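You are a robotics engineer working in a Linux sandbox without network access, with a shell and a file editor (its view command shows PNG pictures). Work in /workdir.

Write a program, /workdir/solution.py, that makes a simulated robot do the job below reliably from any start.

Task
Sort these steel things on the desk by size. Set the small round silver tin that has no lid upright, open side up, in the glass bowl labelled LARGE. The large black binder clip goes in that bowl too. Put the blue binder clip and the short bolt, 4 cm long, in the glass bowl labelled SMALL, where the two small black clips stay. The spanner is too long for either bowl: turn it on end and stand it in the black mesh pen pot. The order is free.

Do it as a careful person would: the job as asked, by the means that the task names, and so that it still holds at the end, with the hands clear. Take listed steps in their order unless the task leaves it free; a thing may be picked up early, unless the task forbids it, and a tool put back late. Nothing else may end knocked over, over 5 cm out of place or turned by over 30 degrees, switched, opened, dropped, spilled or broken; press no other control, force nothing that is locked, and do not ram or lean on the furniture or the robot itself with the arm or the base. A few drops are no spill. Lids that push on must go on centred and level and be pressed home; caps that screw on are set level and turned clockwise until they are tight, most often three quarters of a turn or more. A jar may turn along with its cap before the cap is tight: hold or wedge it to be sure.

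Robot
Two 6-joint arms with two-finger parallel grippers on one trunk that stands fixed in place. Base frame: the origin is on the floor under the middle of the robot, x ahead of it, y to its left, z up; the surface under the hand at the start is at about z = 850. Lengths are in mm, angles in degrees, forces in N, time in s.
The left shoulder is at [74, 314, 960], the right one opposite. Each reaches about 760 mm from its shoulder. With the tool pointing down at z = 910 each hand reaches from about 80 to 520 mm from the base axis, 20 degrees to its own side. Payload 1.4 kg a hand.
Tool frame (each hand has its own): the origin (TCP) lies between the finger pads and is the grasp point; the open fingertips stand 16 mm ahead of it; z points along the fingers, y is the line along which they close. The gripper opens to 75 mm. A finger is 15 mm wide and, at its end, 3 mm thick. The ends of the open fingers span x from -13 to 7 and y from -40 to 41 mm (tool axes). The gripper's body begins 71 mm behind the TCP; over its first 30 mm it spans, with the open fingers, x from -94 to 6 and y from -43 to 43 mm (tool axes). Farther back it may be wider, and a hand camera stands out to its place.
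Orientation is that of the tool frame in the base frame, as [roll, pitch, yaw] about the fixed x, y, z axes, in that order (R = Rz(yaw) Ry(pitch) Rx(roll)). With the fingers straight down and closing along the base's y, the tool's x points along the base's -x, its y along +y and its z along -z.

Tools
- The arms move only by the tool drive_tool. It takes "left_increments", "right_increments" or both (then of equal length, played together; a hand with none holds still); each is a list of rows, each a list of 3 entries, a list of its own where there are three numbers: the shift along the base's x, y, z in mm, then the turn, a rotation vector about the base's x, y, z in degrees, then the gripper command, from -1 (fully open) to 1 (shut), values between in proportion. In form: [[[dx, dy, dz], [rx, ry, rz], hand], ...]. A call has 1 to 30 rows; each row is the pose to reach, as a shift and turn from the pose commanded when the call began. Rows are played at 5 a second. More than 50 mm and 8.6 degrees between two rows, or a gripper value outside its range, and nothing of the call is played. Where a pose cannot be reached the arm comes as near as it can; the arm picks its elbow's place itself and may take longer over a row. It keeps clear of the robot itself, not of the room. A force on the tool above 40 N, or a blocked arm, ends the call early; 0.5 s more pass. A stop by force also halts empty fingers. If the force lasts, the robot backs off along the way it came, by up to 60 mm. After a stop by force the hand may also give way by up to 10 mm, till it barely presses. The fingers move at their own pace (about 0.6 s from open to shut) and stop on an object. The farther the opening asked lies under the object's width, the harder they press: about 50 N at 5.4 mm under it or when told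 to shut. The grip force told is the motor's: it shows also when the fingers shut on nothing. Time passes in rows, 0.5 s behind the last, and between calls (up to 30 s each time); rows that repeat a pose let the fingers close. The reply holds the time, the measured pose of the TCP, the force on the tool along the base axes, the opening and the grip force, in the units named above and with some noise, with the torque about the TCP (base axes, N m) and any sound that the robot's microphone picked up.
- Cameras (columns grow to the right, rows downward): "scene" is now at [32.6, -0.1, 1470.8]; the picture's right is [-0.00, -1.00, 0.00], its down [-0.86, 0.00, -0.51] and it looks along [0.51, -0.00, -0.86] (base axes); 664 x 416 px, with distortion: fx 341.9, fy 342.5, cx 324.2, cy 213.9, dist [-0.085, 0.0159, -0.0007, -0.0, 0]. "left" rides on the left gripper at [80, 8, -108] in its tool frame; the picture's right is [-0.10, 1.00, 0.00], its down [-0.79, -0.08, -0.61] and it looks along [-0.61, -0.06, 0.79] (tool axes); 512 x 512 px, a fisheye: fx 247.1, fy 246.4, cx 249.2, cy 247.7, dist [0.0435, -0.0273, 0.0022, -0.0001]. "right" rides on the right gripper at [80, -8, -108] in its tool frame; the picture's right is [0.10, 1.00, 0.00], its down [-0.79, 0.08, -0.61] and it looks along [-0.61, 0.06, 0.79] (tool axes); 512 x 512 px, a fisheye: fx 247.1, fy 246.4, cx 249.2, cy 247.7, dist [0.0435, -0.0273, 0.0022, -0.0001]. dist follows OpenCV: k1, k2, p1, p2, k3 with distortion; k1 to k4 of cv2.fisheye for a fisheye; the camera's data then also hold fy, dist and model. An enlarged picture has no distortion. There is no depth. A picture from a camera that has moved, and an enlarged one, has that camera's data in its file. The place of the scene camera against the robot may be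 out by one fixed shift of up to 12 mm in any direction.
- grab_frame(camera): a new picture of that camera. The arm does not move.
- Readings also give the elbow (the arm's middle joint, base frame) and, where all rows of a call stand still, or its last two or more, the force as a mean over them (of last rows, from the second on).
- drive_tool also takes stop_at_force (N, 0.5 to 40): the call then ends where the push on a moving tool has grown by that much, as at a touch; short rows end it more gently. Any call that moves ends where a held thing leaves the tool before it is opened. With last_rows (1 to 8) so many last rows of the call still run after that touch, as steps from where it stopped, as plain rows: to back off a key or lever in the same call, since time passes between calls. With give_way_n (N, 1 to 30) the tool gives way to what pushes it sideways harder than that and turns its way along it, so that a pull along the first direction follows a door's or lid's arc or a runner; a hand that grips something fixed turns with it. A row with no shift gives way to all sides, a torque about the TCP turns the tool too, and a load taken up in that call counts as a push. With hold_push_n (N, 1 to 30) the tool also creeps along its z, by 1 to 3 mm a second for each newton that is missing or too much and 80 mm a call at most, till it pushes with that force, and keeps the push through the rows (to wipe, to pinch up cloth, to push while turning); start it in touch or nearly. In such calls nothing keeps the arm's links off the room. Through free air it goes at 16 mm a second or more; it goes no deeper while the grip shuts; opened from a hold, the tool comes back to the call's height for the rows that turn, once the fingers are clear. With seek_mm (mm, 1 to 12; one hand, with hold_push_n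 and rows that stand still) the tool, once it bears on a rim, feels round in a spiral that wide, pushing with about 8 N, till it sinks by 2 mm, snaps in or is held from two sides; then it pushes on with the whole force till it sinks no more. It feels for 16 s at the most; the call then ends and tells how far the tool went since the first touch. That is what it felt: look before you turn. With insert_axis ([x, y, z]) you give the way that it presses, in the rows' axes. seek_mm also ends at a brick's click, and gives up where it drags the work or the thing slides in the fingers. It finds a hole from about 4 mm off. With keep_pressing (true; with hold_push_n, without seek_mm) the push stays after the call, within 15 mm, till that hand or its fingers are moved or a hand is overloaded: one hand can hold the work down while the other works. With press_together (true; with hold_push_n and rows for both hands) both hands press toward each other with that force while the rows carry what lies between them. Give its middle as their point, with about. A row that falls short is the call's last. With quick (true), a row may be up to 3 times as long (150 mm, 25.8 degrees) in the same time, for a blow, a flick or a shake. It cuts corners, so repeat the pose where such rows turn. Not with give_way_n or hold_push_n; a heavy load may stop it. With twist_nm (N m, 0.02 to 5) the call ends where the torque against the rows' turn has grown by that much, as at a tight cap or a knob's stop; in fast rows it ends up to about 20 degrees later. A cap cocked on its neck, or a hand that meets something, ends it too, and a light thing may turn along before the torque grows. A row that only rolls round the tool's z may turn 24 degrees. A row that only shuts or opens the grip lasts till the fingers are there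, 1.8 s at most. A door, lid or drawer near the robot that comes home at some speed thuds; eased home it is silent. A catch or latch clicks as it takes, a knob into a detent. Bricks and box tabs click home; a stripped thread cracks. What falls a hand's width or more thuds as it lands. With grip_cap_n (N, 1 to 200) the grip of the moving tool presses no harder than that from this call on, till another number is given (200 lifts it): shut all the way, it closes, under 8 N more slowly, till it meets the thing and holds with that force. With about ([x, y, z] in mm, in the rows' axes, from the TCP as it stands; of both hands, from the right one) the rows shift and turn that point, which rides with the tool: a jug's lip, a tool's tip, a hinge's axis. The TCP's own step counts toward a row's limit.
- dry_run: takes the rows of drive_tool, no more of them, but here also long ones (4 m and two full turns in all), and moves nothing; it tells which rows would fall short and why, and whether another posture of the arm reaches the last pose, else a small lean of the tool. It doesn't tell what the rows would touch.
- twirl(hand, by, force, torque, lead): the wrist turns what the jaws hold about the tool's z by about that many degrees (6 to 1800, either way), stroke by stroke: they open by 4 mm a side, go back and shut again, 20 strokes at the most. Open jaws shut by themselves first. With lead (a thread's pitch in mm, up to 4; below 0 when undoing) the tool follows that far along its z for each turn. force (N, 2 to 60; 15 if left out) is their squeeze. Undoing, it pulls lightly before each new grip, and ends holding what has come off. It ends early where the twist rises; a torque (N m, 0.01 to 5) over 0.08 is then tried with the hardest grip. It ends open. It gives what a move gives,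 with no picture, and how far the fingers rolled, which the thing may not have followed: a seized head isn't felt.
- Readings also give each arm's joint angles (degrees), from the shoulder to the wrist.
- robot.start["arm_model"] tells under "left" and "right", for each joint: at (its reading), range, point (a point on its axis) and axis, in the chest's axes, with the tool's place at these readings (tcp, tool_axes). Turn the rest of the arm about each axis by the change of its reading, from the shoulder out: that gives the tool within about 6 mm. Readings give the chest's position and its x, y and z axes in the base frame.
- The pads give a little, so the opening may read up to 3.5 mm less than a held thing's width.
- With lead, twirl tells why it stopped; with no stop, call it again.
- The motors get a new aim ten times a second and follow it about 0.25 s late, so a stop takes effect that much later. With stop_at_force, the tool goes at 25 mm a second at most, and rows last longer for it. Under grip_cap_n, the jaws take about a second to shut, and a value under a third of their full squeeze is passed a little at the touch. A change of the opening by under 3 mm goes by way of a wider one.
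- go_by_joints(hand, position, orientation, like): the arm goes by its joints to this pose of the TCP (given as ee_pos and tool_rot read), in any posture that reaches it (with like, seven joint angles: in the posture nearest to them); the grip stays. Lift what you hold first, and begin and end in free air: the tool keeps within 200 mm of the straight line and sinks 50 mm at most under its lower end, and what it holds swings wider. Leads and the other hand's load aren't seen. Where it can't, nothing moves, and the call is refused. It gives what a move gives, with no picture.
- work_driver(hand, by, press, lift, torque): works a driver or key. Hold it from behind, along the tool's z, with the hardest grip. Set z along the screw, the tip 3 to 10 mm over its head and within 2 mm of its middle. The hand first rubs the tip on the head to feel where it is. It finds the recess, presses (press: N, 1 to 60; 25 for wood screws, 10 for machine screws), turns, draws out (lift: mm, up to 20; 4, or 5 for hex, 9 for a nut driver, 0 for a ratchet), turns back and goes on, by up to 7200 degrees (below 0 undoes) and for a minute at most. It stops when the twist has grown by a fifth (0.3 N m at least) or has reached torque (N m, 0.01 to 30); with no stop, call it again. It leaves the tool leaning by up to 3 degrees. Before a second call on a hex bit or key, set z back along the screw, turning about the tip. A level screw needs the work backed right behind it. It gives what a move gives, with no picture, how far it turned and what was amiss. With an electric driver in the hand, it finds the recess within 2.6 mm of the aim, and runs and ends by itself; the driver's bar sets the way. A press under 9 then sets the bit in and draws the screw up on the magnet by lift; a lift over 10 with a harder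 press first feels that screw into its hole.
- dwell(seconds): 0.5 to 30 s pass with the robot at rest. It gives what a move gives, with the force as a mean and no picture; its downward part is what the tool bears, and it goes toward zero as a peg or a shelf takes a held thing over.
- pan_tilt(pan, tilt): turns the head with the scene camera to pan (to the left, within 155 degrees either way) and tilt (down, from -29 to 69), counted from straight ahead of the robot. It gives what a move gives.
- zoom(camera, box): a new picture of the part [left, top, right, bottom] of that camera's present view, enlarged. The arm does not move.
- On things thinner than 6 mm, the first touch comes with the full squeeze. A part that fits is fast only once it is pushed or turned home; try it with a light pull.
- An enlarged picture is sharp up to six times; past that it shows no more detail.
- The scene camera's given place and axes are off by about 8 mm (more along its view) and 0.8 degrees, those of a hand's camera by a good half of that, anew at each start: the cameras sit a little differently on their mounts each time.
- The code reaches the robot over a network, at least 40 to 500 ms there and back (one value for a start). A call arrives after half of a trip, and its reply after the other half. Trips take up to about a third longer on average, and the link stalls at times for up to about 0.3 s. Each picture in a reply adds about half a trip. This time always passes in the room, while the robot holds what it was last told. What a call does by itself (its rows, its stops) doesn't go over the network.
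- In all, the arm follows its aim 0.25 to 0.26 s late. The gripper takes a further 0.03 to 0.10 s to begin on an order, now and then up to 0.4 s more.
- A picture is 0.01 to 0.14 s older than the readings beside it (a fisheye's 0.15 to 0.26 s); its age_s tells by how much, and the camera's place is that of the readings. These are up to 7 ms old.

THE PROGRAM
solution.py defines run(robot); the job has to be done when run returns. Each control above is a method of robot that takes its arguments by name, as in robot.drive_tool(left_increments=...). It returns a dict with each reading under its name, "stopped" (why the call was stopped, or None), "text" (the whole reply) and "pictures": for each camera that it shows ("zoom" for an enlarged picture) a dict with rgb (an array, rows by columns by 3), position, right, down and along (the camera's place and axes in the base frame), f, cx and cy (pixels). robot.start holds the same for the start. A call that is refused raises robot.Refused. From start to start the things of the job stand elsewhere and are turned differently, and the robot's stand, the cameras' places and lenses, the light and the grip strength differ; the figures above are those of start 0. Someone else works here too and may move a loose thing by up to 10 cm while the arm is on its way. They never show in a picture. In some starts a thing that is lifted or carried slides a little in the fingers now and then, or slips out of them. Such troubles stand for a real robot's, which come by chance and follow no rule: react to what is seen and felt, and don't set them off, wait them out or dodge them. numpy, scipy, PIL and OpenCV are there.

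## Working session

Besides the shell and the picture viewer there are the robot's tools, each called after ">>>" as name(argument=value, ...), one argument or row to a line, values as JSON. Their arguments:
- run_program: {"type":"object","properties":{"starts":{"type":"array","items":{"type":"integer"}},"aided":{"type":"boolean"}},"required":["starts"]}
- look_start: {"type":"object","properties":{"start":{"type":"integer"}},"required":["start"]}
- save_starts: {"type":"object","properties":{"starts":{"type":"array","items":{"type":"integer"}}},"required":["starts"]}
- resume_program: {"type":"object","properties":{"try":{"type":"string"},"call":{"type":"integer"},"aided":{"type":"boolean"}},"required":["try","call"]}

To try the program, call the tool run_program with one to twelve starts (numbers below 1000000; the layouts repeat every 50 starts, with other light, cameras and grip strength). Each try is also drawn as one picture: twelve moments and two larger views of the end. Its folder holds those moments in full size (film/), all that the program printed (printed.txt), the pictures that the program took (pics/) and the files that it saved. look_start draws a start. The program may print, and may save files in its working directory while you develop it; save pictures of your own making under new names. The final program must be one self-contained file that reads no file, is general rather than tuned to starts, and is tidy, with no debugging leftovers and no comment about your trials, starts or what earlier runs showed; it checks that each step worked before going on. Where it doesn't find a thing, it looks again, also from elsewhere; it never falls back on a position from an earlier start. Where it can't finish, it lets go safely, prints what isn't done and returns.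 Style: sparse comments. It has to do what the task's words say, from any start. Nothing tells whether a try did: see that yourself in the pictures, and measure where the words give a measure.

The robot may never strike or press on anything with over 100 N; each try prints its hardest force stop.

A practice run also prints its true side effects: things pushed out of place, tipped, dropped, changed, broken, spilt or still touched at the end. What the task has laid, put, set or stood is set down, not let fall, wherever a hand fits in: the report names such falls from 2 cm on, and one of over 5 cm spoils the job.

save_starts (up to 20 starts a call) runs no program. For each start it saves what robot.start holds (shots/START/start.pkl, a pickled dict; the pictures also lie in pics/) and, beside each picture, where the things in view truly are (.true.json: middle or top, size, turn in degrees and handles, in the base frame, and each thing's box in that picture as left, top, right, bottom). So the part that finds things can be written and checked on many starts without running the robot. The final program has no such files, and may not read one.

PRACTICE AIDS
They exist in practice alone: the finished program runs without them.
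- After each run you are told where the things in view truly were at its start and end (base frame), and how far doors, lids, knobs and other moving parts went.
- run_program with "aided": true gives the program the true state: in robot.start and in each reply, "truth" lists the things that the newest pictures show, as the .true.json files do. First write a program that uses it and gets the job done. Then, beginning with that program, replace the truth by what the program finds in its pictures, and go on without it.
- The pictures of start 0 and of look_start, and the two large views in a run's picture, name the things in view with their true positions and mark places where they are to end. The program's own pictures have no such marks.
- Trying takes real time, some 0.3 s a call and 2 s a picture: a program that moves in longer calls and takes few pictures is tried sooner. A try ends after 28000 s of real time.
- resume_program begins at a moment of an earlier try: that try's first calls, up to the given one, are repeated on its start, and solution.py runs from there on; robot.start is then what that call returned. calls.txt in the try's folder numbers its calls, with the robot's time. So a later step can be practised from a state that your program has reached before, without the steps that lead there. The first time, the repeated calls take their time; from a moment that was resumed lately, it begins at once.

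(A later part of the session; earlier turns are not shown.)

View /workdir/v/sc0.png

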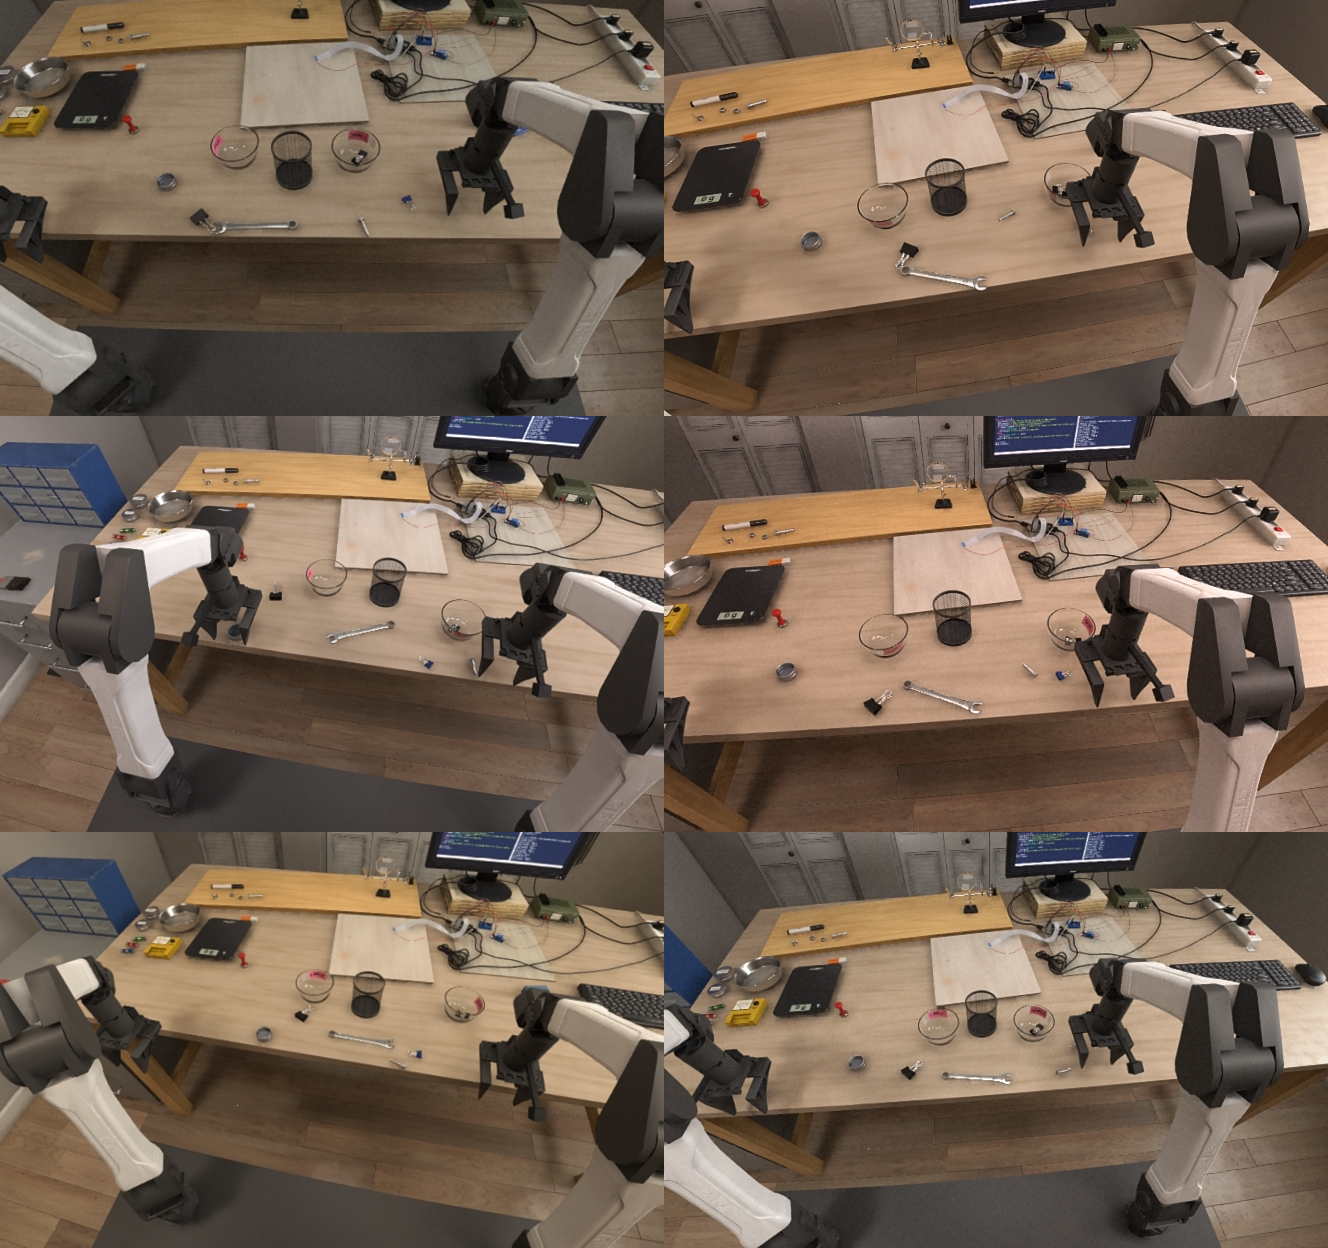

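```bash
cd /workdir; cat > solution.py <<'E'
import numpy as np, time, pickle
def short(r):
    return {k:v for k,v in r.items() if k not in('pictures','text','truth','arm_model')}
def run(robot):
    s=robot.start
    print([m for m in dir(robot) if not m.startswith('_')])
    print(s.keys())
    tr=s['truth']
    print(type(tr), str(tr)[:300])
    things=tr['things'] if isinstance(tr,dict) and 'things' in tr else tr
    boxes={'tin':[150,165,190,200],'bowlL':[200,118,270,178],'pot':[255,122,330,195],'bowlS':[322,120,392,180],'clip':[180,195,310,245],'bolt':[345,185,425,245],'grip':[425,70,575,230]}
    for n,b in boxes.items():
        t=time.time()
        r=robot.zoom(camera='scene',box=b)
        p=r['pictures']['zoom']
        print(n,time.time()-t,list(r.keys()) if n=='tin' else '',{k:(v if k!='rgb' else v.shape) for k,v in p.items()})
    print(r['text'])
    t=time.time()
    r=robot.drive_tool(right_increments=[[[0,0,20*i],[0,0,0],-1] for i in range(1,5)])
    print(time.time()-t, r['text'], list(r['pictures']))
    r=robot.dwell(seconds=1)
    print(r['text'], list(r['pictures']))
    r=robot.grab_frame(camera='right')
    print(r['text'], list(r['pictures']))
    r=robot.zoom(camera='right',box=[128,128,384,384])
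    print({k:(v if k!='rgb' else v.shape) for k,v in r['pictures']['zoom'].items()})
    r=robot.dry_run(right_increments=[[[400,0,0],[0,0,0],-1]])
    print(r['text'], short(r))
    r=robot.pan_tilt(pan=-20,tilt=50)
    print(r['text'], list(r['pictures']))
E
```

```text
(no output)
```

>>> run_program(
  starts=[0],
  aided=true,
)

```text
start 0: the program ran to its end; ended at 9 s after 13 calls; force stops 0; side effects: none; picture: runs/003_start0/film.png
truly, at the start (base frame, mm): silver disc tin middle [476.0, 340.0, 859.0], turned -1.0 degrees; LARGE bowl top [548.0, 189.0, 856.0], turned -7.0 degrees; large binder clip middle [389.0, 251.0, 857.0], turned 139.0 degrees; glass bowl middle [548.0, 189.0, 878.0], turned -7.0 degrees; blue binder clip middle [440.0, -184.0, 854.0], turned 117.0 degrees; glass bowl middle [541.0, -74.0, 878.0], turned -109.0 degrees; small bolt middle [370.0, -88.0, 856.0], turned -162.0 degrees; spanner middle [371.0, 133.0, 854.0], turned 92.0 degrees; pen pot middle [503.0, 60.0, 899.0], turned 6.0 degrees; blue binder clip lever middle [425.0, -191.0, 855.0], turned to -0.0 degrees (shut 0.0, open 160.0); blue binder clip lever middle [425.0, -191.0, 852.0], turned to -0.0 degrees (shut 0.0, open 160.0); blue binder clip jaw middle [440.0, -184.0, 856.0], turned to -0.0 degrees (shut 0.0, open 38.0); small binder clip jaw middle [555.0, -94.0, 867.0], turned to -0.0 degrees (shut 0.0, open 38.0); usb stick middle [650.0, -500.0, 854.0], turned -65.0 degrees; large binder clip jaw middle [389.0, 250.0, 860.0], turned to -0.0 degrees (shut 0.0, open 38.0); large binder clip lever middle [371.0, 229.0, 857.0], turned to -0.0 degrees (shut 0.0, open 160.0)
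truly, at the end (base frame, mm): silver disc tin middle [476.0, 340.0, 859.0], turned -1.0 degrees; LARGE bowl top [548.0, 189.0, 856.0], turned -7.0 degrees; large binder clip middle [389.0, 251.0, 857.0], turned 139.0 degrees; glass bowl middle [548.0, 189.0, 878.0], turned -7.0 degrees; blue binder clip middle [440.0, -184.0, 854.0], turned 117.0 degrees; glass bowl middle [541.0, -74.0, 878.0], turned -109.0 degrees; small bolt middle [370.0, -88.0, 856.0], turned -162.0 degrees; spanner middle [371.0, 133.0, 854.0], turned 92.0 degrees; pen pot middle [503.0, 60.0, 899.0], turned 6.0 degrees; blue binder clip lever middle [425.0, -191.0, 855.0], turned to -0.0 degrees (shut 0.0, open 160.0); blue binder clip lever middle [425.0, -191.0, 852.0], turned to -0.0 degrees (shut 0.0, open 160.0); blue binder clip jaw middle [440.0, -184.0, 856.0], turned to -0.0 degrees (shut 0.0, open 38.0); small binder clip jaw middle [555.0, -94.0, 867.0], turned to -0.0 degrees (shut 0.0, open 38.0); usb stick middle [650.0, -500.0, 854.0], turned -65.0 degrees; large binder clip jaw middle [389.0, 250.0, 860.0], turned to -0.0 degrees (shut 0.0, open 38.0); large binder clip lever middle [371.0, 229.0, 857.0], turned to -0.0 degrees (shut 0.0, open 160.0)
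truly, parts that move: blue binder clip lever turns from 0 (shut) to 160 (open) degrees: -0 at the start, -0 to -0 on the way, -0 at the end; blue binder clip lever turns from 0 (shut) to 160 (open) degrees: -0 at the start, -0 to -0 on the way, -0 at the end; blue binder clip jaw turns from 0 (shut) to 38 (open) degrees: -0 at the start, -0 to -0 on the way, -0 at the end; small binder clip jaw turns from 0 (shut) to 38 (open) degrees: -0 at the start, -0 to -0 on the way, -0 at the end; large binder clip jaw turns from 0 (shut) to 38 (open) degrees: -0 at the start, -0 to -0 on the way, -0 at the end; large binder clip lever turns from 0 (shut) to 160 (open) degrees: -0 at the start, -0 to -0 on the way, -0 at the end; small binder clip lever turns from 0 (shut) to 160 (open) degrees: -0 at the start, -0 to -0 on the way, -0 at the end; small binder clip lever turns from 0 (shut) to 160 (open) degrees: -0 at the start, -0 to -0 on the way, -0 at the end

right_torque: [-0.04, -0.08, 0.03]
right_width: 75.0
right_grasp_force: 0.1
right_joint angles: [0.1, 25.1, 0.0, 79.0, 76.6, 89.7, -0.2]
right_elbow: [192.1, -299.9, 1198.9]
right joints allow a turn about the tool's z of: [120.0, -120.0]
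chest position: [0.1, -0.1, 960.1]
chest axes: [[1.0, 0.0, 0.0], [0.0, 1.0, 0.0], [0.0, 0.0, 1.0]]
head pan, tilt: [-0.1, 59.5] []
clock: 6.2
left_ee_pos: [280.1, 577.3, 889.3]
left_tool_rot: [179.1, 0.4, -179.9]
left_contact_force: [-0.7, 1.3, 0.0]
left_mean force: [0.01, -0.21, 0.04]
left_torque: [0.01, -0.01, -0.02]
left_width: 75.0
left_grasp_force: 0.1
left_joint angles: [-46.2, 26.1, 0.0, 93.1, 59.9, 90.4, -46.1]
left_elbow: [154.0, 397.9, 1196.9]
right_ee_pos: [397.9, -298.7, 958.4]
right_tool_rot: [179.7, -0.5, -179.7]
right_contact_force: [-0.2, 0.3, -1.4]
right_mean force: [-0.3, 0.04, -2.19]
right_torque: [0.02, -0.06, -0.02]
right_width: 75.0
right_grasp_force: 0.0
right_joint angles: [0.1, 25.1, 0.0, 78.9, 76.6, 89.7, -0.2]
right_elbow: [192.1, -299.9, 1198.9]
chest position: [0.1, -0.1, 960.1]
chest axes: [[1.0, 0.0, 0.0], [0.0, 1.0, 0.0], [0.0, 0.0, 1.0]]
head pan, tilt: [-0.1, 59.5] []
taken ['right']
{'position': array([ 320. , -307.4, 1066.6]), 'right': array([-0.1018,  0.9947,  0.0064]), 'down': array([0.7916, 0.077 , 0.6062]), 'along': array([ 0.6025,  0.0668, -0.7953]), 'f': 404.7, 'cx': 239.2, 'cy': 235.6, 'age_s': 0.219, 'rgb': (512, 512, 3)}
right hand would fall short: row 1 (row 1: joint 4 at its end (1 is at the shoulder); short by 332.0 mm and 0.0 degrees; no clear posture reaches the last pose from here) {'stopped': None, 'right hand would fall short': 'row 1 (row 1: joint 4 at its end (1 is at the shoulder); short by 332.0 mm and 0.0 degrees; no clear posture reaches the last pose from here)'}
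clock: 8.8
left_ee_pos: [280.1, 577.3, 889.3]
left_tool_rot: [179.1, 0.4, -179.9]
left_contact_force: [-0.3, -0.1, 0.3]
left_torque: [-0.01, -0.01, 0.02]
left_width: 75.0
left_grasp_force: 0.0
left_joint angles: [-46.2, 26.1, 0.0, 93.1, 59.9, 90.4, -46.1]
left_elbow: [154.0, 397.9, 1196.9]
right_ee_pos: [398.1, -298.7, 958.7]
right_tool_rot: [179.7, -0.5, -179.7]
right_contact_force: [0.2, 1.3, -2.4]
right_torque: [-0.02, -0.03, -0.01]
right_width: 75.0
right_grasp_force: 0.1
right_joint angles: [0.1, 25.0, 0.0, 78.9, 76.6, 89.7, -0.2]
right_elbow: [192.1, -299.9, 1198.9]
chest position: [0.1, -0.1, 960.1]
chest axes: [[1.0, 0.0, 0.0], [0.0, 1.0, 0.0], [0.0, 0.0, 1.0]]
head pan, tilt: [-20.0, 49.9] []
```

```bash
cd /workdir/runs/003_start0; ls . pics film; head -c 5000 printed.txt; cat calls.txt
```

```text
.:
calls.txt
film
film.png
pics
printed.txt
solution.py

film:
00_0s.png
01_0s.png
02_0s.png
03_6s.png
04_6s.png
05_6s.png
06_6s.png
07_6s.png
08_6s.png
09_9s.png
10_9s.png
11_9s.png

pics:
000_left.json
000_left.png
000_right.json
000_right.png
000_scene.json
000_scene.png
001_zoom.json
001_zoom.png
002_zoom.json
002_zoom.png
003_zoom.json
003_zoom.png
004_zoom.json
004_zoom.png
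005_zoom.json
005_zoom.png
006_zoom.json
006_zoom.png
007_zoom.json
007_zoom.png
011_right.json
011_right.png
012_zoom.json
012_zoom.png
['Refused', 'start']
dict_keys(['stopped', 'text', 'clock', 'left_ee_pos', 'left_tool_rot', 'left_contact_force', 'left_torque', 'left_width', 'left_grasp_force', 'left_joint angles', 'left_elbow', 'right_ee_pos', 'right_tool_rot', 'right_contact_force', 'right_torque', 'right_width', 'right_grasp_force', 'right_joint angles', 'right_elbow', 'chest position', 'chest axes', 'head pan, tilt', 'truth', 'pictures', 'arm_model'])
<class 'list'> [{'name': 'silver disc tin', 'centre': [476.0, 340.0, 859.0], 'size': [40.0, 40.0, 19.0], 'yaw': -1.0, 'tilt': 0, 'foot_top_z': [850.0, 869.0]}, {'name': 'LARGE bowl', 'top': [548.0, 189.0, 856.0], 'size': [44.0, 44.0], 'yaw': -7.0}, {'name': 'large binder clip', 'centre': [389.0, 251.0, 857.0], 'si
tin 1.1616082191467285 ['stopped', 'text', '11.55 times; it has an f, cx and cy of its own', 'truth', 'pictures'] {'position': array([ 3.2600e+01, -1.0000e-01,  1.4708e+03]), 'right': array([-0.0016, -1.    ,  0.    ]), 'down': array([-0.8614,  0.0013, -0.5079]), 'along': array([ 5.079e-01, -8.000e-04, -8.614e-01]), 'f': 3949.3, 'cx': 2147.4, 'cy': 576.7, 'age_s': 0.028, 'rgb': (415, 664, 3)}
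bowlL 1.2593967914581299  {'position': array([ 3.2600e+01, -1.0000e-01,  1.4708e+03]), 'right': array([-0.0016, -1.    ,  0.    ]), 'down': array([-0.8614,  0.0013, -0.5079]), 'along': array([ 5.079e-01, -8.000e-04, -8.614e-01]), 'f': 2307.6, 'cx': 942.1, 'cy': 657.4, 'age_s': 0.048, 'rgb': (415, 664, 3)}
pot 1.416426658630371  {'position': array([ 3.2600e+01, -1.0000e-01,  1.4708e+03]), 'right': array([-0.0016, -1.    ,  0.    ]), 'down': array([-0.8614,  0.0013, -0.5079]), 'along': array([ 5.079e-01, -8.000e-04, -8.614e-01]), 'f': 1923.5, 'cx': 512.0, 'cy': 520.8, 'age_s': 0.036, 'rgb': (415, 664, 3)}
bowlS 1.264643907546997  {'position': array([ 3.2600e+01, -1.0000e-01,  1.4708e+03]), 'right': array([-0.0016, -1.    ,  0.    ]), 'down': array([-0.8614,  0.0013, -0.5079]), 'along': array([ 5.079e-01, -8.000e-04, -8.614e-01]), 'f': 2335.3, 'cx': 105.7, 'cy': 646.0, 'age_s': 0.023, 'rgb': (415, 664, 3)}
clip 1.12357759475708  {'position': array([ 3.2600e+01, -1.0000e-01,  1.4708e+03]), 'right': array([-0.0016, -1.    ,  0.    ]), 'down': array([-0.8614,  0.0013, -0.5079]), 'along': array([ 5.079e-01, -8.000e-04, -8.614e-01]), 'f': 1715.4, 'cx': 735.1, 'cy': 176.1, 'age_s': 0.033, 'rgb': (415, 664, 3)}
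bolt 1.185654878616333  {'position': array([ 3.2600e+01, -1.0000e-01,  1.4708e+03]), 'right': array([-0.0016, -1.    ,  0.    ]), 'down': array([-0.8614,  0.0013, -0.5079]), 'along': array([ 5.079e-01, -8.000e-04, -8.614e-01]), 'f': 2352.9, 'cx': -89.3, 'cy': 199.6, 'age_s': 0.031, 'rgb': (415, 664, 3)}
grip 1.3319087028503418  {'position': array([ 3.2600e+01, -1.0000e-01,  1.4708e+03]), 'right': array([-0.0016, -1.    ,  0.    ]), 'down': array([-0.8614,  0.0013, -0.5079]), 'along': array([ 5.079e-01, -8.000e-04, -8.614e-01]), 'f': 838.7, 'cx': -119.0, 'cy': 373.2, 'age_s': 0.051, 'rgb': (415, 664, 3)}
2.45 times; it has an f, cx and cy of its own
1.1766376495361328 clock: 4.4
left_ee_pos: [280.0, 577.3, 889.3]
left_tool_rot: [179.1, 0.4, -179.9]
left_contact_force: [0.0, -0.4, 0.5]
left_torque: [0.03, -0.01, 0.04]
left_width: 75.0
left_grasp_force: 0.1
left_joint angles: [-46.2, 26.1, 0.0, 93.1, 59.9, 90.4, -46.1]
left_elbow: [154.0, 397.9, 1196.9]
right_ee_pos: [397.5, -298.5, 958.0]
right_tool_rot: [179.7, -0.6, -179.6]
right_contact_force: [-3.2, 1.6, -3.7]
right_torque: [-0.04, -0.08, 0.03]
right_width: 75.0
right_grasp_force: 0.1
right_joint angles: [0.1, 25.1, 0.0, 79.0, 76.6, 89.7, -0.2]
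right_elbow: [192.1, -299.9, 1198.9]
right joints allow a turn about the tool's z of: [120.0, -120.0]
chest position: [0.1, -0.1, 960.1]
chest axes: [[1.0, 0.0, 0.0], [0.0, 1.0, 0.0], [0.0, 0.0, 1.0]]
head pan, tilt: [-0.1, 59.5] []
clock: 6.2
left_ee_pos: [280.1, 577.3, 889.3]
left_tool_rot: [179.1, 0.4, -179.9]
left_contact_force: [-0.7, 1.3, 0.0]
left_mean force: [0.01, -0.21, 0.04]
left_torque: [0.01, -0.01, -0.02]
left_width: 75.0
left_grasp_force: 0.1
left_joint angles: [-46.2, 26.1, 0.0, 93.1, 59.9, 90.4, -46.1]
left_elbow: [154.0, 397.9, 1196.9]
right_ee_pos: [397.9, -298.7, 958.4]
right_tool_rot: [179.7, -0.5, -179.7]
right_contact_force: [-0.2, 0.3, -1.4]
right_mean force: [-0.3, 0.04, -2.19]
right_torque: [0.02, -0.06, -0.02]
right_width: 75.0
right_grasp_force: 0.0
right_joint angles: [0.1, 25.1, 0.0, 78.9, 76.6, 89.7, -0.2]
right_elbow: [192.1, -299.9, 1198.9]
chest position: [0.1, -0.1, 960.1]
chest axes: [[1.0, 0.0, 0.0], [0.0, 1.0, 0.0], [0.0, 0.0, 1.0]]
head pan, tilt: [-0.1, 59.5] []
taken ['right']
{'position': array([ 320. , -307.4, 1066.6]), 'right': array([-0.1018,  0.9947,  0.0064]), 'down': array([0.7916, 0.077 , 0.6062]), 'along': array([ 0.6025,  0.0668, -0.7953]), 'f': 404.7, 'cx': 239.2, 'cy': 235.6, 'age_s': 0.219, 'rgb': (512, 512, 3)}
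right hand would fall short: row 1 (row 1: joint 4 at its end (1 is at the shoulder); short by 332.0 mm and 0.0 degrees; no clear postur1 0.2 s zoom
2 0.6 s zoom
3 1.0 s zoom
4 1.4 s zoom
5 1.8 s zoom
6 2.3 s zoom
7 2.7 s zoom
8 4.4 s drive_tool
9 6.2 s dwell
10 6.5 s grab_frame
11 6.9 s zoom
12 7.3 s dry_run
13 8.8 s pan_tilt
```

```bash
cd /workdir; cat > mont.py <<'E'
import cv2, numpy as np, sys
def montage(ims, cols, out, w=None, labels=None):
    ims=[cv2.imread(i) if isinstance(i,str) else i for i in ims]
    if w: ims=[cv2.resize(i,(w,int(i.shape[0]*w/i.shape[1])),interpolation=cv2.INTER_AREA if w<i.shape[1] else cv2.INTER_CUBIC) for i in ims]
    H=max(i.shape[0] for i in ims); W=max(i.shape[1] for i in ims)
    rows=(len(ims)+cols-1)//cols
    M=np.zeros((rows*H,cols*W,3),np.uint8)
    for k,i in enumerate(ims):
        if i.ndim==2: i=cv2.cvtColor(i,cv2.COLOR_GRAY2BGR)
        y,x=(k//cols)*H,(k%cols)*W
        M[y:y+i.shape[0],x:x+i.shape[1]]=i
        if labels: cv2.putText(M,str(labels[k]),(x+3,y+14),0,0.45,(0,255,255),1)
    cv2.imwrite(out,M)
if __name__=='__main__':
    out,cols,w=sys.argv[1],int(sys.argv[2]),int(sys.argv[3])
    fs=sys.argv[4:]
    montage(fs,cols,out,w or None,[f.split('/')[-1][:-4] for f in fs])
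E
python3 mont.py v/a.png 2 0 runs/003_start0/pics/00[1-7]_zoom.png runs/003_start0/pics/012_zoom.png
```

```text
(no output)
```

View /workdir/v/a.png

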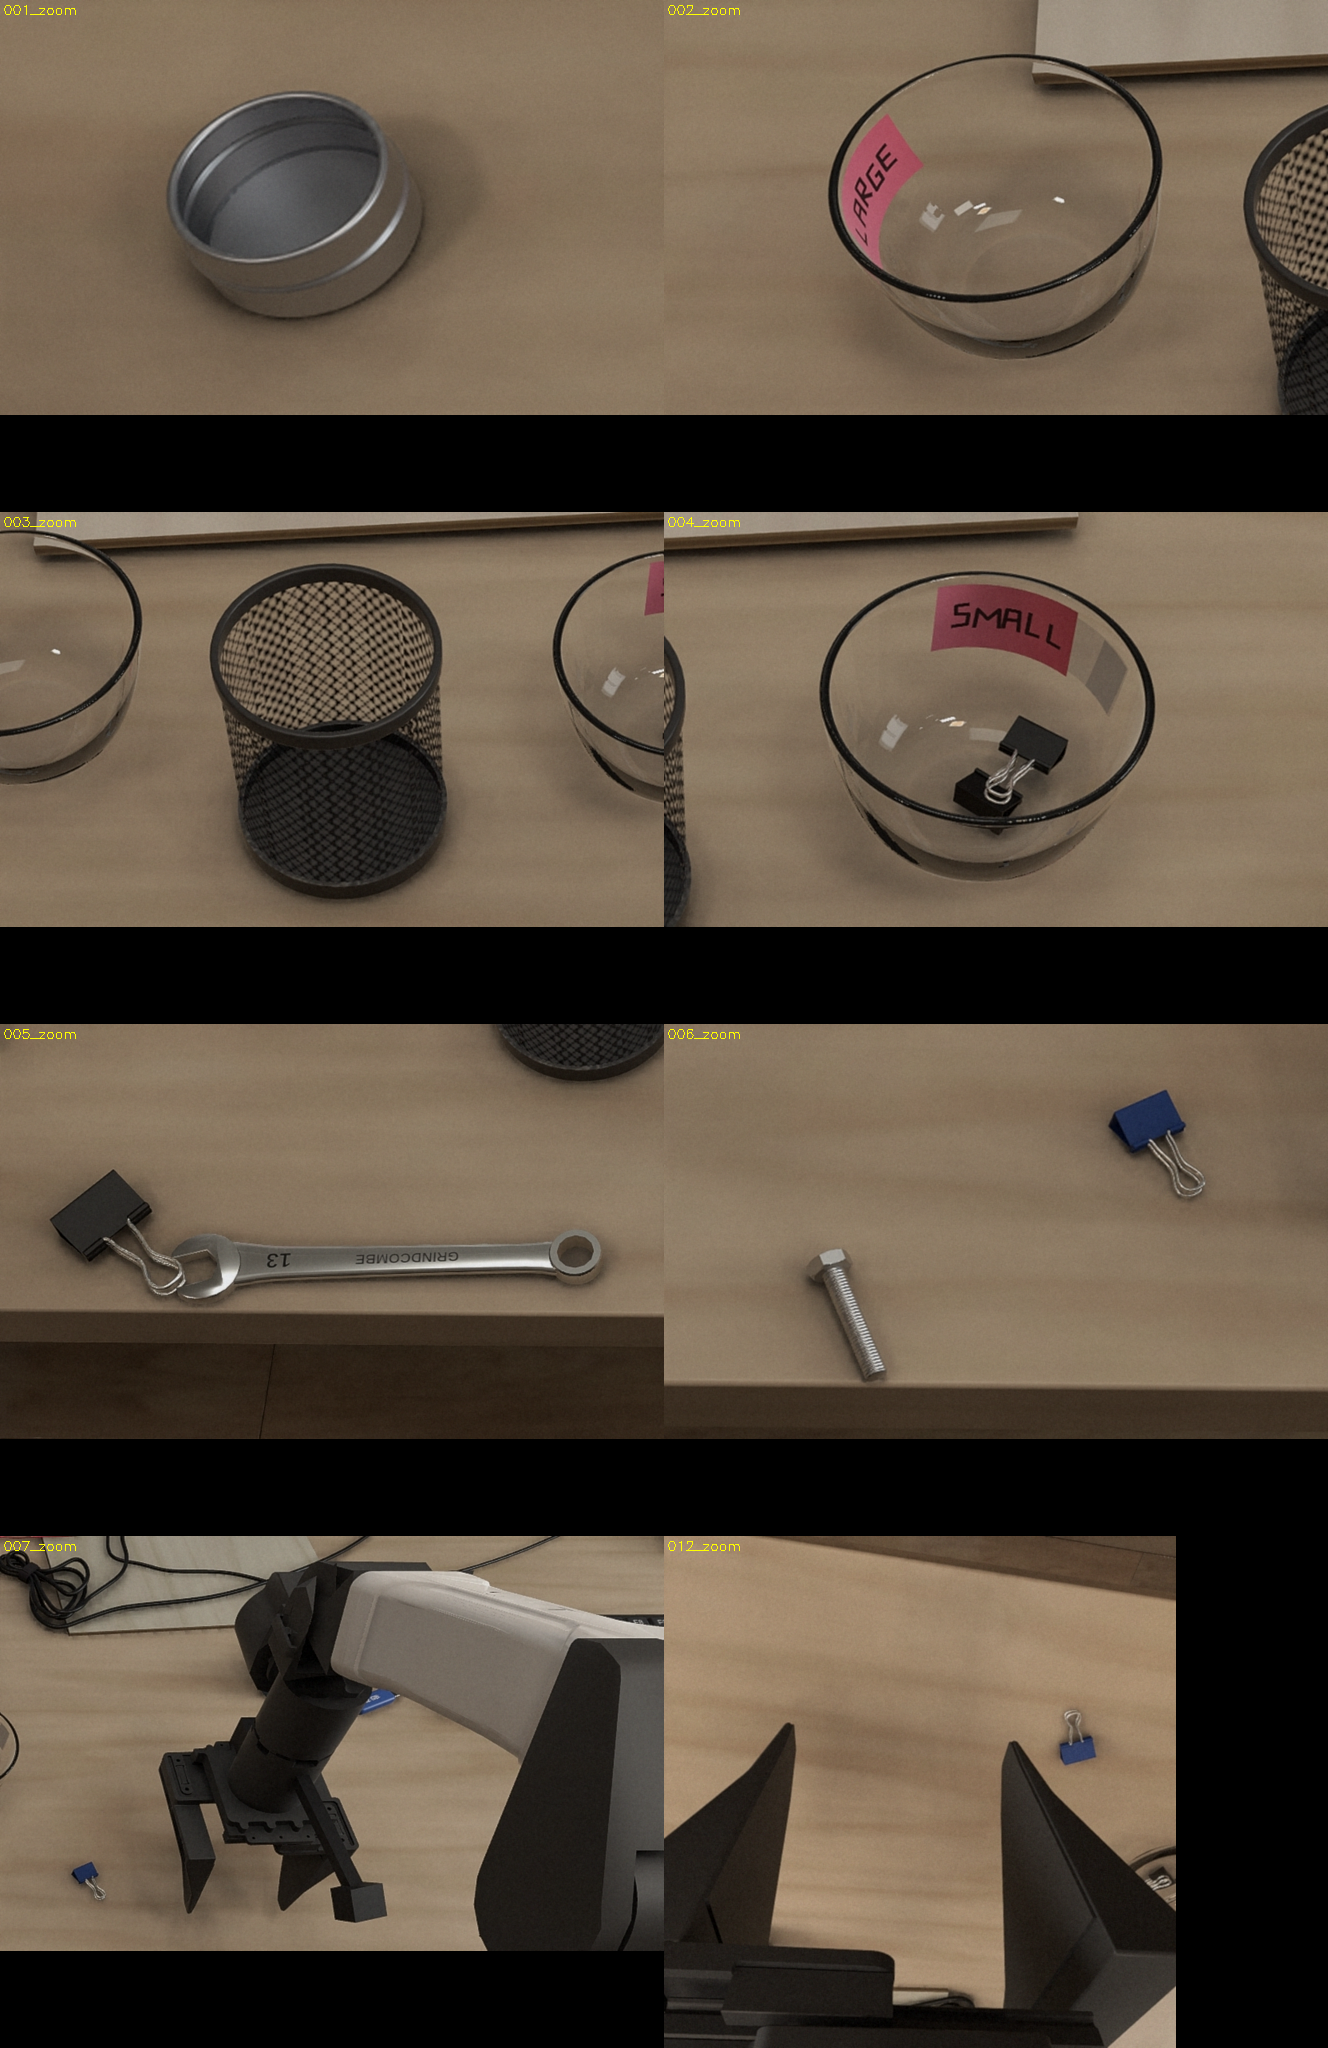

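```bash
cd /workdir; mkdir -p dev; cat > dev/base0.py <<'E'
import numpy as np, cv2, pickle, time
from scipy.spatial.transform import Rotation as Rot
JOINTS=[0,1,3,4,5,6]
def unit(v):
    v=np.asarray(v,float); return v/np.linalg.norm(v,axis=-1,keepdims=True)
def rotv(v): return Rot.from_rotvec(np.asarray(v,float),degrees=True).as_matrix()
def logr(R): return Rot.from_matrix(R).as_rotvec(degrees=True)
DOWN=np.diag([-1.,1.,-1.])
def tool_rot(yaw,lean=0.,toward=0.):
    a=np.radians(toward)
    return rotv(lean*np.array([np.sin(a),-np.cos(a),0]))@rotv([0,0,yaw])@DOWN
class Chain:
    def __init__(s,model,chest):
        s.q0=np.array(model['at'])[JOINTS]; s.lim=np.array(model['range'])[JOINTS]
        s.pt=np.array(model['point'])[JOINTS]+chest; s.ax=unit(np.array(model['axis'])[JOINTS])
        s.p0=np.array(model['tcp'])+chest; s.R0=Rot.from_matrix(np.array(model['tool_axes']).T).as_matrix()
    def fk(s,q,full=False):
        q=np.atleast_2d(q); n=len(q)
        R=np.tile(np.eye(3),(n,1,1)); t=np.zeros((n,3)); pts=[]; axs=[]
        for j in range(6):
            pts.append(R@s.pt[j]+t); axs.append(R@s.ax[j])
            R=R@rotv((q[:,j]-s.q0[j])[:,None]*s.ax[j])
            t=pts[-1]-R@s.pt[j]
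        out=(R@s.p0+t,R@s.R0)
        return out+(np.stack(pts,1),np.stack(axs,1)) if full else out
    def ik(s,p,R,seed=None,iters=30):
        p=np.atleast_2d(p); R=R.reshape(-1,3,3); n=max(len(p),len(R))
        p=np.broadcast_to(p,(n,3)); R=np.broadcast_to(R,(n,3,3))
        if seed is None:
            q=np.tile([0,45,85,45,90,0.],(n,1))
            q[:,0]=np.degrees(np.arctan2(p[:,1]-s.pt[0,1],p[:,0]-s.pt[0,0]))*s.ax[0,2]
            _,Rs,_,ax=s.fk(q,True)
            x=np.einsum('nij,ni->nj',Rs,R[:,:,0])
            q[:,5]=np.degrees(np.arctan2(x[:,1],x[:,0]))*np.sign((ax[:,5]*Rs[:,:,2]).sum(1))
        else: q=np.array(np.broadcast_to(seed,(n,6)),float)
        for _ in range(iters):
            pp,RR,pts,ax=s.fk(q,True)
            e=np.hstack([p-pp,4*logr(R@RR.transpose(0,2,1))])
            J=np.concatenate([np.radians(np.cross(ax,pp[:,None]-pts)),4*ax],2)
            dq=np.linalg.solve(J@J.transpose(0,2,1)+0.02*np.eye(6),J@e[...,None])[...,0]
            dq*=np.minimum(1,20/(np.abs(dq).max(1,keepdims=True)+1e-9))
            q=np.clip(q+dq,s.lim[:,0],s.lim[:,1])
        return q,np.linalg.norm(e,axis=1)
class Cam:
    def __init__(s,pic):
        s.rgb=pic.get('rgb'); s.p=np.array(pic['position'],float)
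        s.R=Rot.from_matrix(np.column_stack([pic['right'],pic['down'],pic['along']])).as_matrix()
        s.f=np.array([pic['f'],pic.get('fy',pic['f'])]); s.c=np.array([pic['cx'],pic['cy']])
        s.model=pic.get('model'); s.k=np.array(pic.get('dist',np.zeros(5)),float)
    def project(s,P):
        X=(np.asarray(P,float)-s.p)@s.R; k=s.k
        if s.model=='fisheye':
            r=np.hypot(X[...,0],X[...,1])+1e-9; t=np.arctan2(r,X[...,2]); t2=np.minimum(t,1.25)**2
            uv=X[...,:2]*(t*(1+t2*(k[0]+t2*(k[1]+t2*(k[2]+t2*k[3]))))/r)[...,None]
        else:
            uv=X[...,:2]/np.maximum(X[...,2:],1e-3); r2=np.minimum((uv**2).sum(-1),3); x,y=uv[...,0],uv[...,1]
            uv=uv*(1+r2*(k[0]+r2*k[1]))[...,None]+np.stack([2*k[2]*x*y+k[3]*(r2+2*x*x),k[2]*(r2+2*y*y)+2*k[3]*x*y],-1)
        return uv*s.f+s.c
    def rays(s,px):
        px=np.asarray(px,float); K=np.array([[s.f[0],0,s.c[0]],[0,s.f[1],s.c[1]],[0,0,1]])
        fn=cv2.fisheye.undistortPoints if s.model=='fisheye' else cv2.undistortPoints
        uv=fn(px.reshape(-1,1,2),K,s.k).reshape(px.shape)
        return unit(np.concatenate([uv,np.ones(px.shape[:-1]+(1,))],-1))@s.R.T
    def on_plane(s,px,z):
        d=s.rays(px); return s.p+d*((z-s.p[2])/d[...,2:])
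class Arm:
    def __init__(s,bot,side):
        s.bot=bot; s.side=side; s.sign=1 if side=='left' else -1
        st=bot.robot.start
        s.chain=Chain(st['arm_model'][side],np.array(st['chest position'])); s.grip=-1.
    @property
    def p(s): return np.array(s.bot.r[s.side+'_ee_pos'])
    @property
    def R(s): return Rot.from_euler('xyz',s.bot.r[s.side+'_tool_rot'],degrees=True).as_matrix()
    @property
    def q(s): return np.array(s.bot.r[s.side+'_joint angles'])[JOINTS]
    def play(s,rows,**kw):
        s.bot.r=s.bot.robot.drive_tool(**{s.side+'_increments':rows},**kw)
        s.bot.log.append(('drive',s.side,rows,kw,{k:v for k,v in s.bot.r.items() if k not in('text','pictures')}))
        return s.bot.r
    def move(s,p,R,step=35,hold=0,**kw):
        p0,R0=s.p,s.R
        q1,e=s.chain.ik(p,R); q1=q1[0]; q0=s.q
        n=int(min(28,max(np.linalg.norm(p-p0)/step,np.abs(q1-q0).max()/4)+1))
        t=np.arange(1,n+1)/n
        Rs=s.chain.fk(q0+t[:,None]*(q1-q0))[1]; Rs[-1]=R
        rows=[[((p-p0)*a).tolist(),logr(r@R0.T).tolist(),s.grip] for a,r in zip(t,Rs)]
        return s.play(rows+[rows[-1]]*hold,**kw)
    def shift(s,d,n=1,hold=0,**kw):
        rows=[[(np.array(d)*(i+1)/n).tolist(),[0,0,0],s.grip] for i in range(n)]
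        return s.play(rows+[rows[-1]]*hold,**kw)
class Bot:
    def __init__(s,robot):
        s.robot=robot; s.r=robot.start; s.log=[('start',{k:v for k,v in robot.start.items() if k!='text'})]
        s.arms={k:Arm(s,k) for k in('left','right')}
    def pic(s,cam,box=None,tag=None):
        r=s.robot.grab_frame(camera=cam) if box is None else s.robot.zoom(camera=cam,box=[int(b) for b in box])
        pic=r['pictures'][cam if box is None else 'zoom']
        s.log.append(('pic',cam,box,tag,pic,{k:v for k,v in s.r.items() if k not in('text','pictures')},r.get('truth')))
        return Cam(pic)
    def dwell(s,t=0.5):
        s.r=s.robot.dwell(seconds=t)
        s.log.append(('dwell',{k:v for k,v in s.r.items() if k not in('text','pictures')}))
E
cat > dev/exp1.py <<'E'
def run(robot):
    b=Bot(robot)
    rng=np.random.default_rng(1)
    def park(a):
        a.move(np.array([272,512*a.sign,1010.]),tool_rot(45*a.sign,15,45*a.sign))
    for a in b.arms.values():
        a.shift([0,0,120],4); park(a)
    b.r=robot.pan_tilt(pan=0,tilt=53)
    c=b.pic('scene',tag='full')
    for x in (400,600):
        for y in (-330,0,330):
            u=c.project([x,y,860]); w=c.f[0]*0.27
            b.pic('scene',[max(0,u[0]-w),u[1]-w*.625,min(664,u[0]+w),u[1]+w*.625],tag='tile')
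    for a in b.arms.values():
        k=0
        while k<16:
            p=np.array([rng.uniform(380,620),a.sign*rng.uniform(-20,330),rng.uniform(1020,1090)])
            az=np.degrees(np.arctan2(p[1]-300*a.sign,p[0]-60))
            R=tool_rot(az+rng.uniform(-80,80),rng.uniform(0,35),az+rng.uniform(-30,30))
            q,e=a.chain.ik(p,R)
            if e[0]>0.5 or (np.minimum(q-a.chain.lim[:,0],a.chain.lim[:,1]-q)<6).any(): continue
            cam=p+R@[80,0,-108]; al=R@[-.61,0,.79]
            hit=cam+al*(870-cam[2])/al[2]
            if al[2]>-0.55 or abs(hit[0]-580)>170 or abs(hit[1])>170: continue
            k+=1
            r=a.move(p,R,hold=1); b.dwell()
            print(a.side,p.round(),(a.p-p).round(1),logr(a.R@R.T).round(1),r['stopped'],(a.chain.fk(a.q)[0][0]-a.p).round(1),logr(a.chain.fk(a.q)[1][0]@a.R.T).round(2))
            b.pic(a.side,tag='calib')
        park(a)
    pickle.dump(b.log,open('log.pkl','wb'))
E
cat dev/base0.py dev/exp1.py > solution.py
```

```text
(no output)
```

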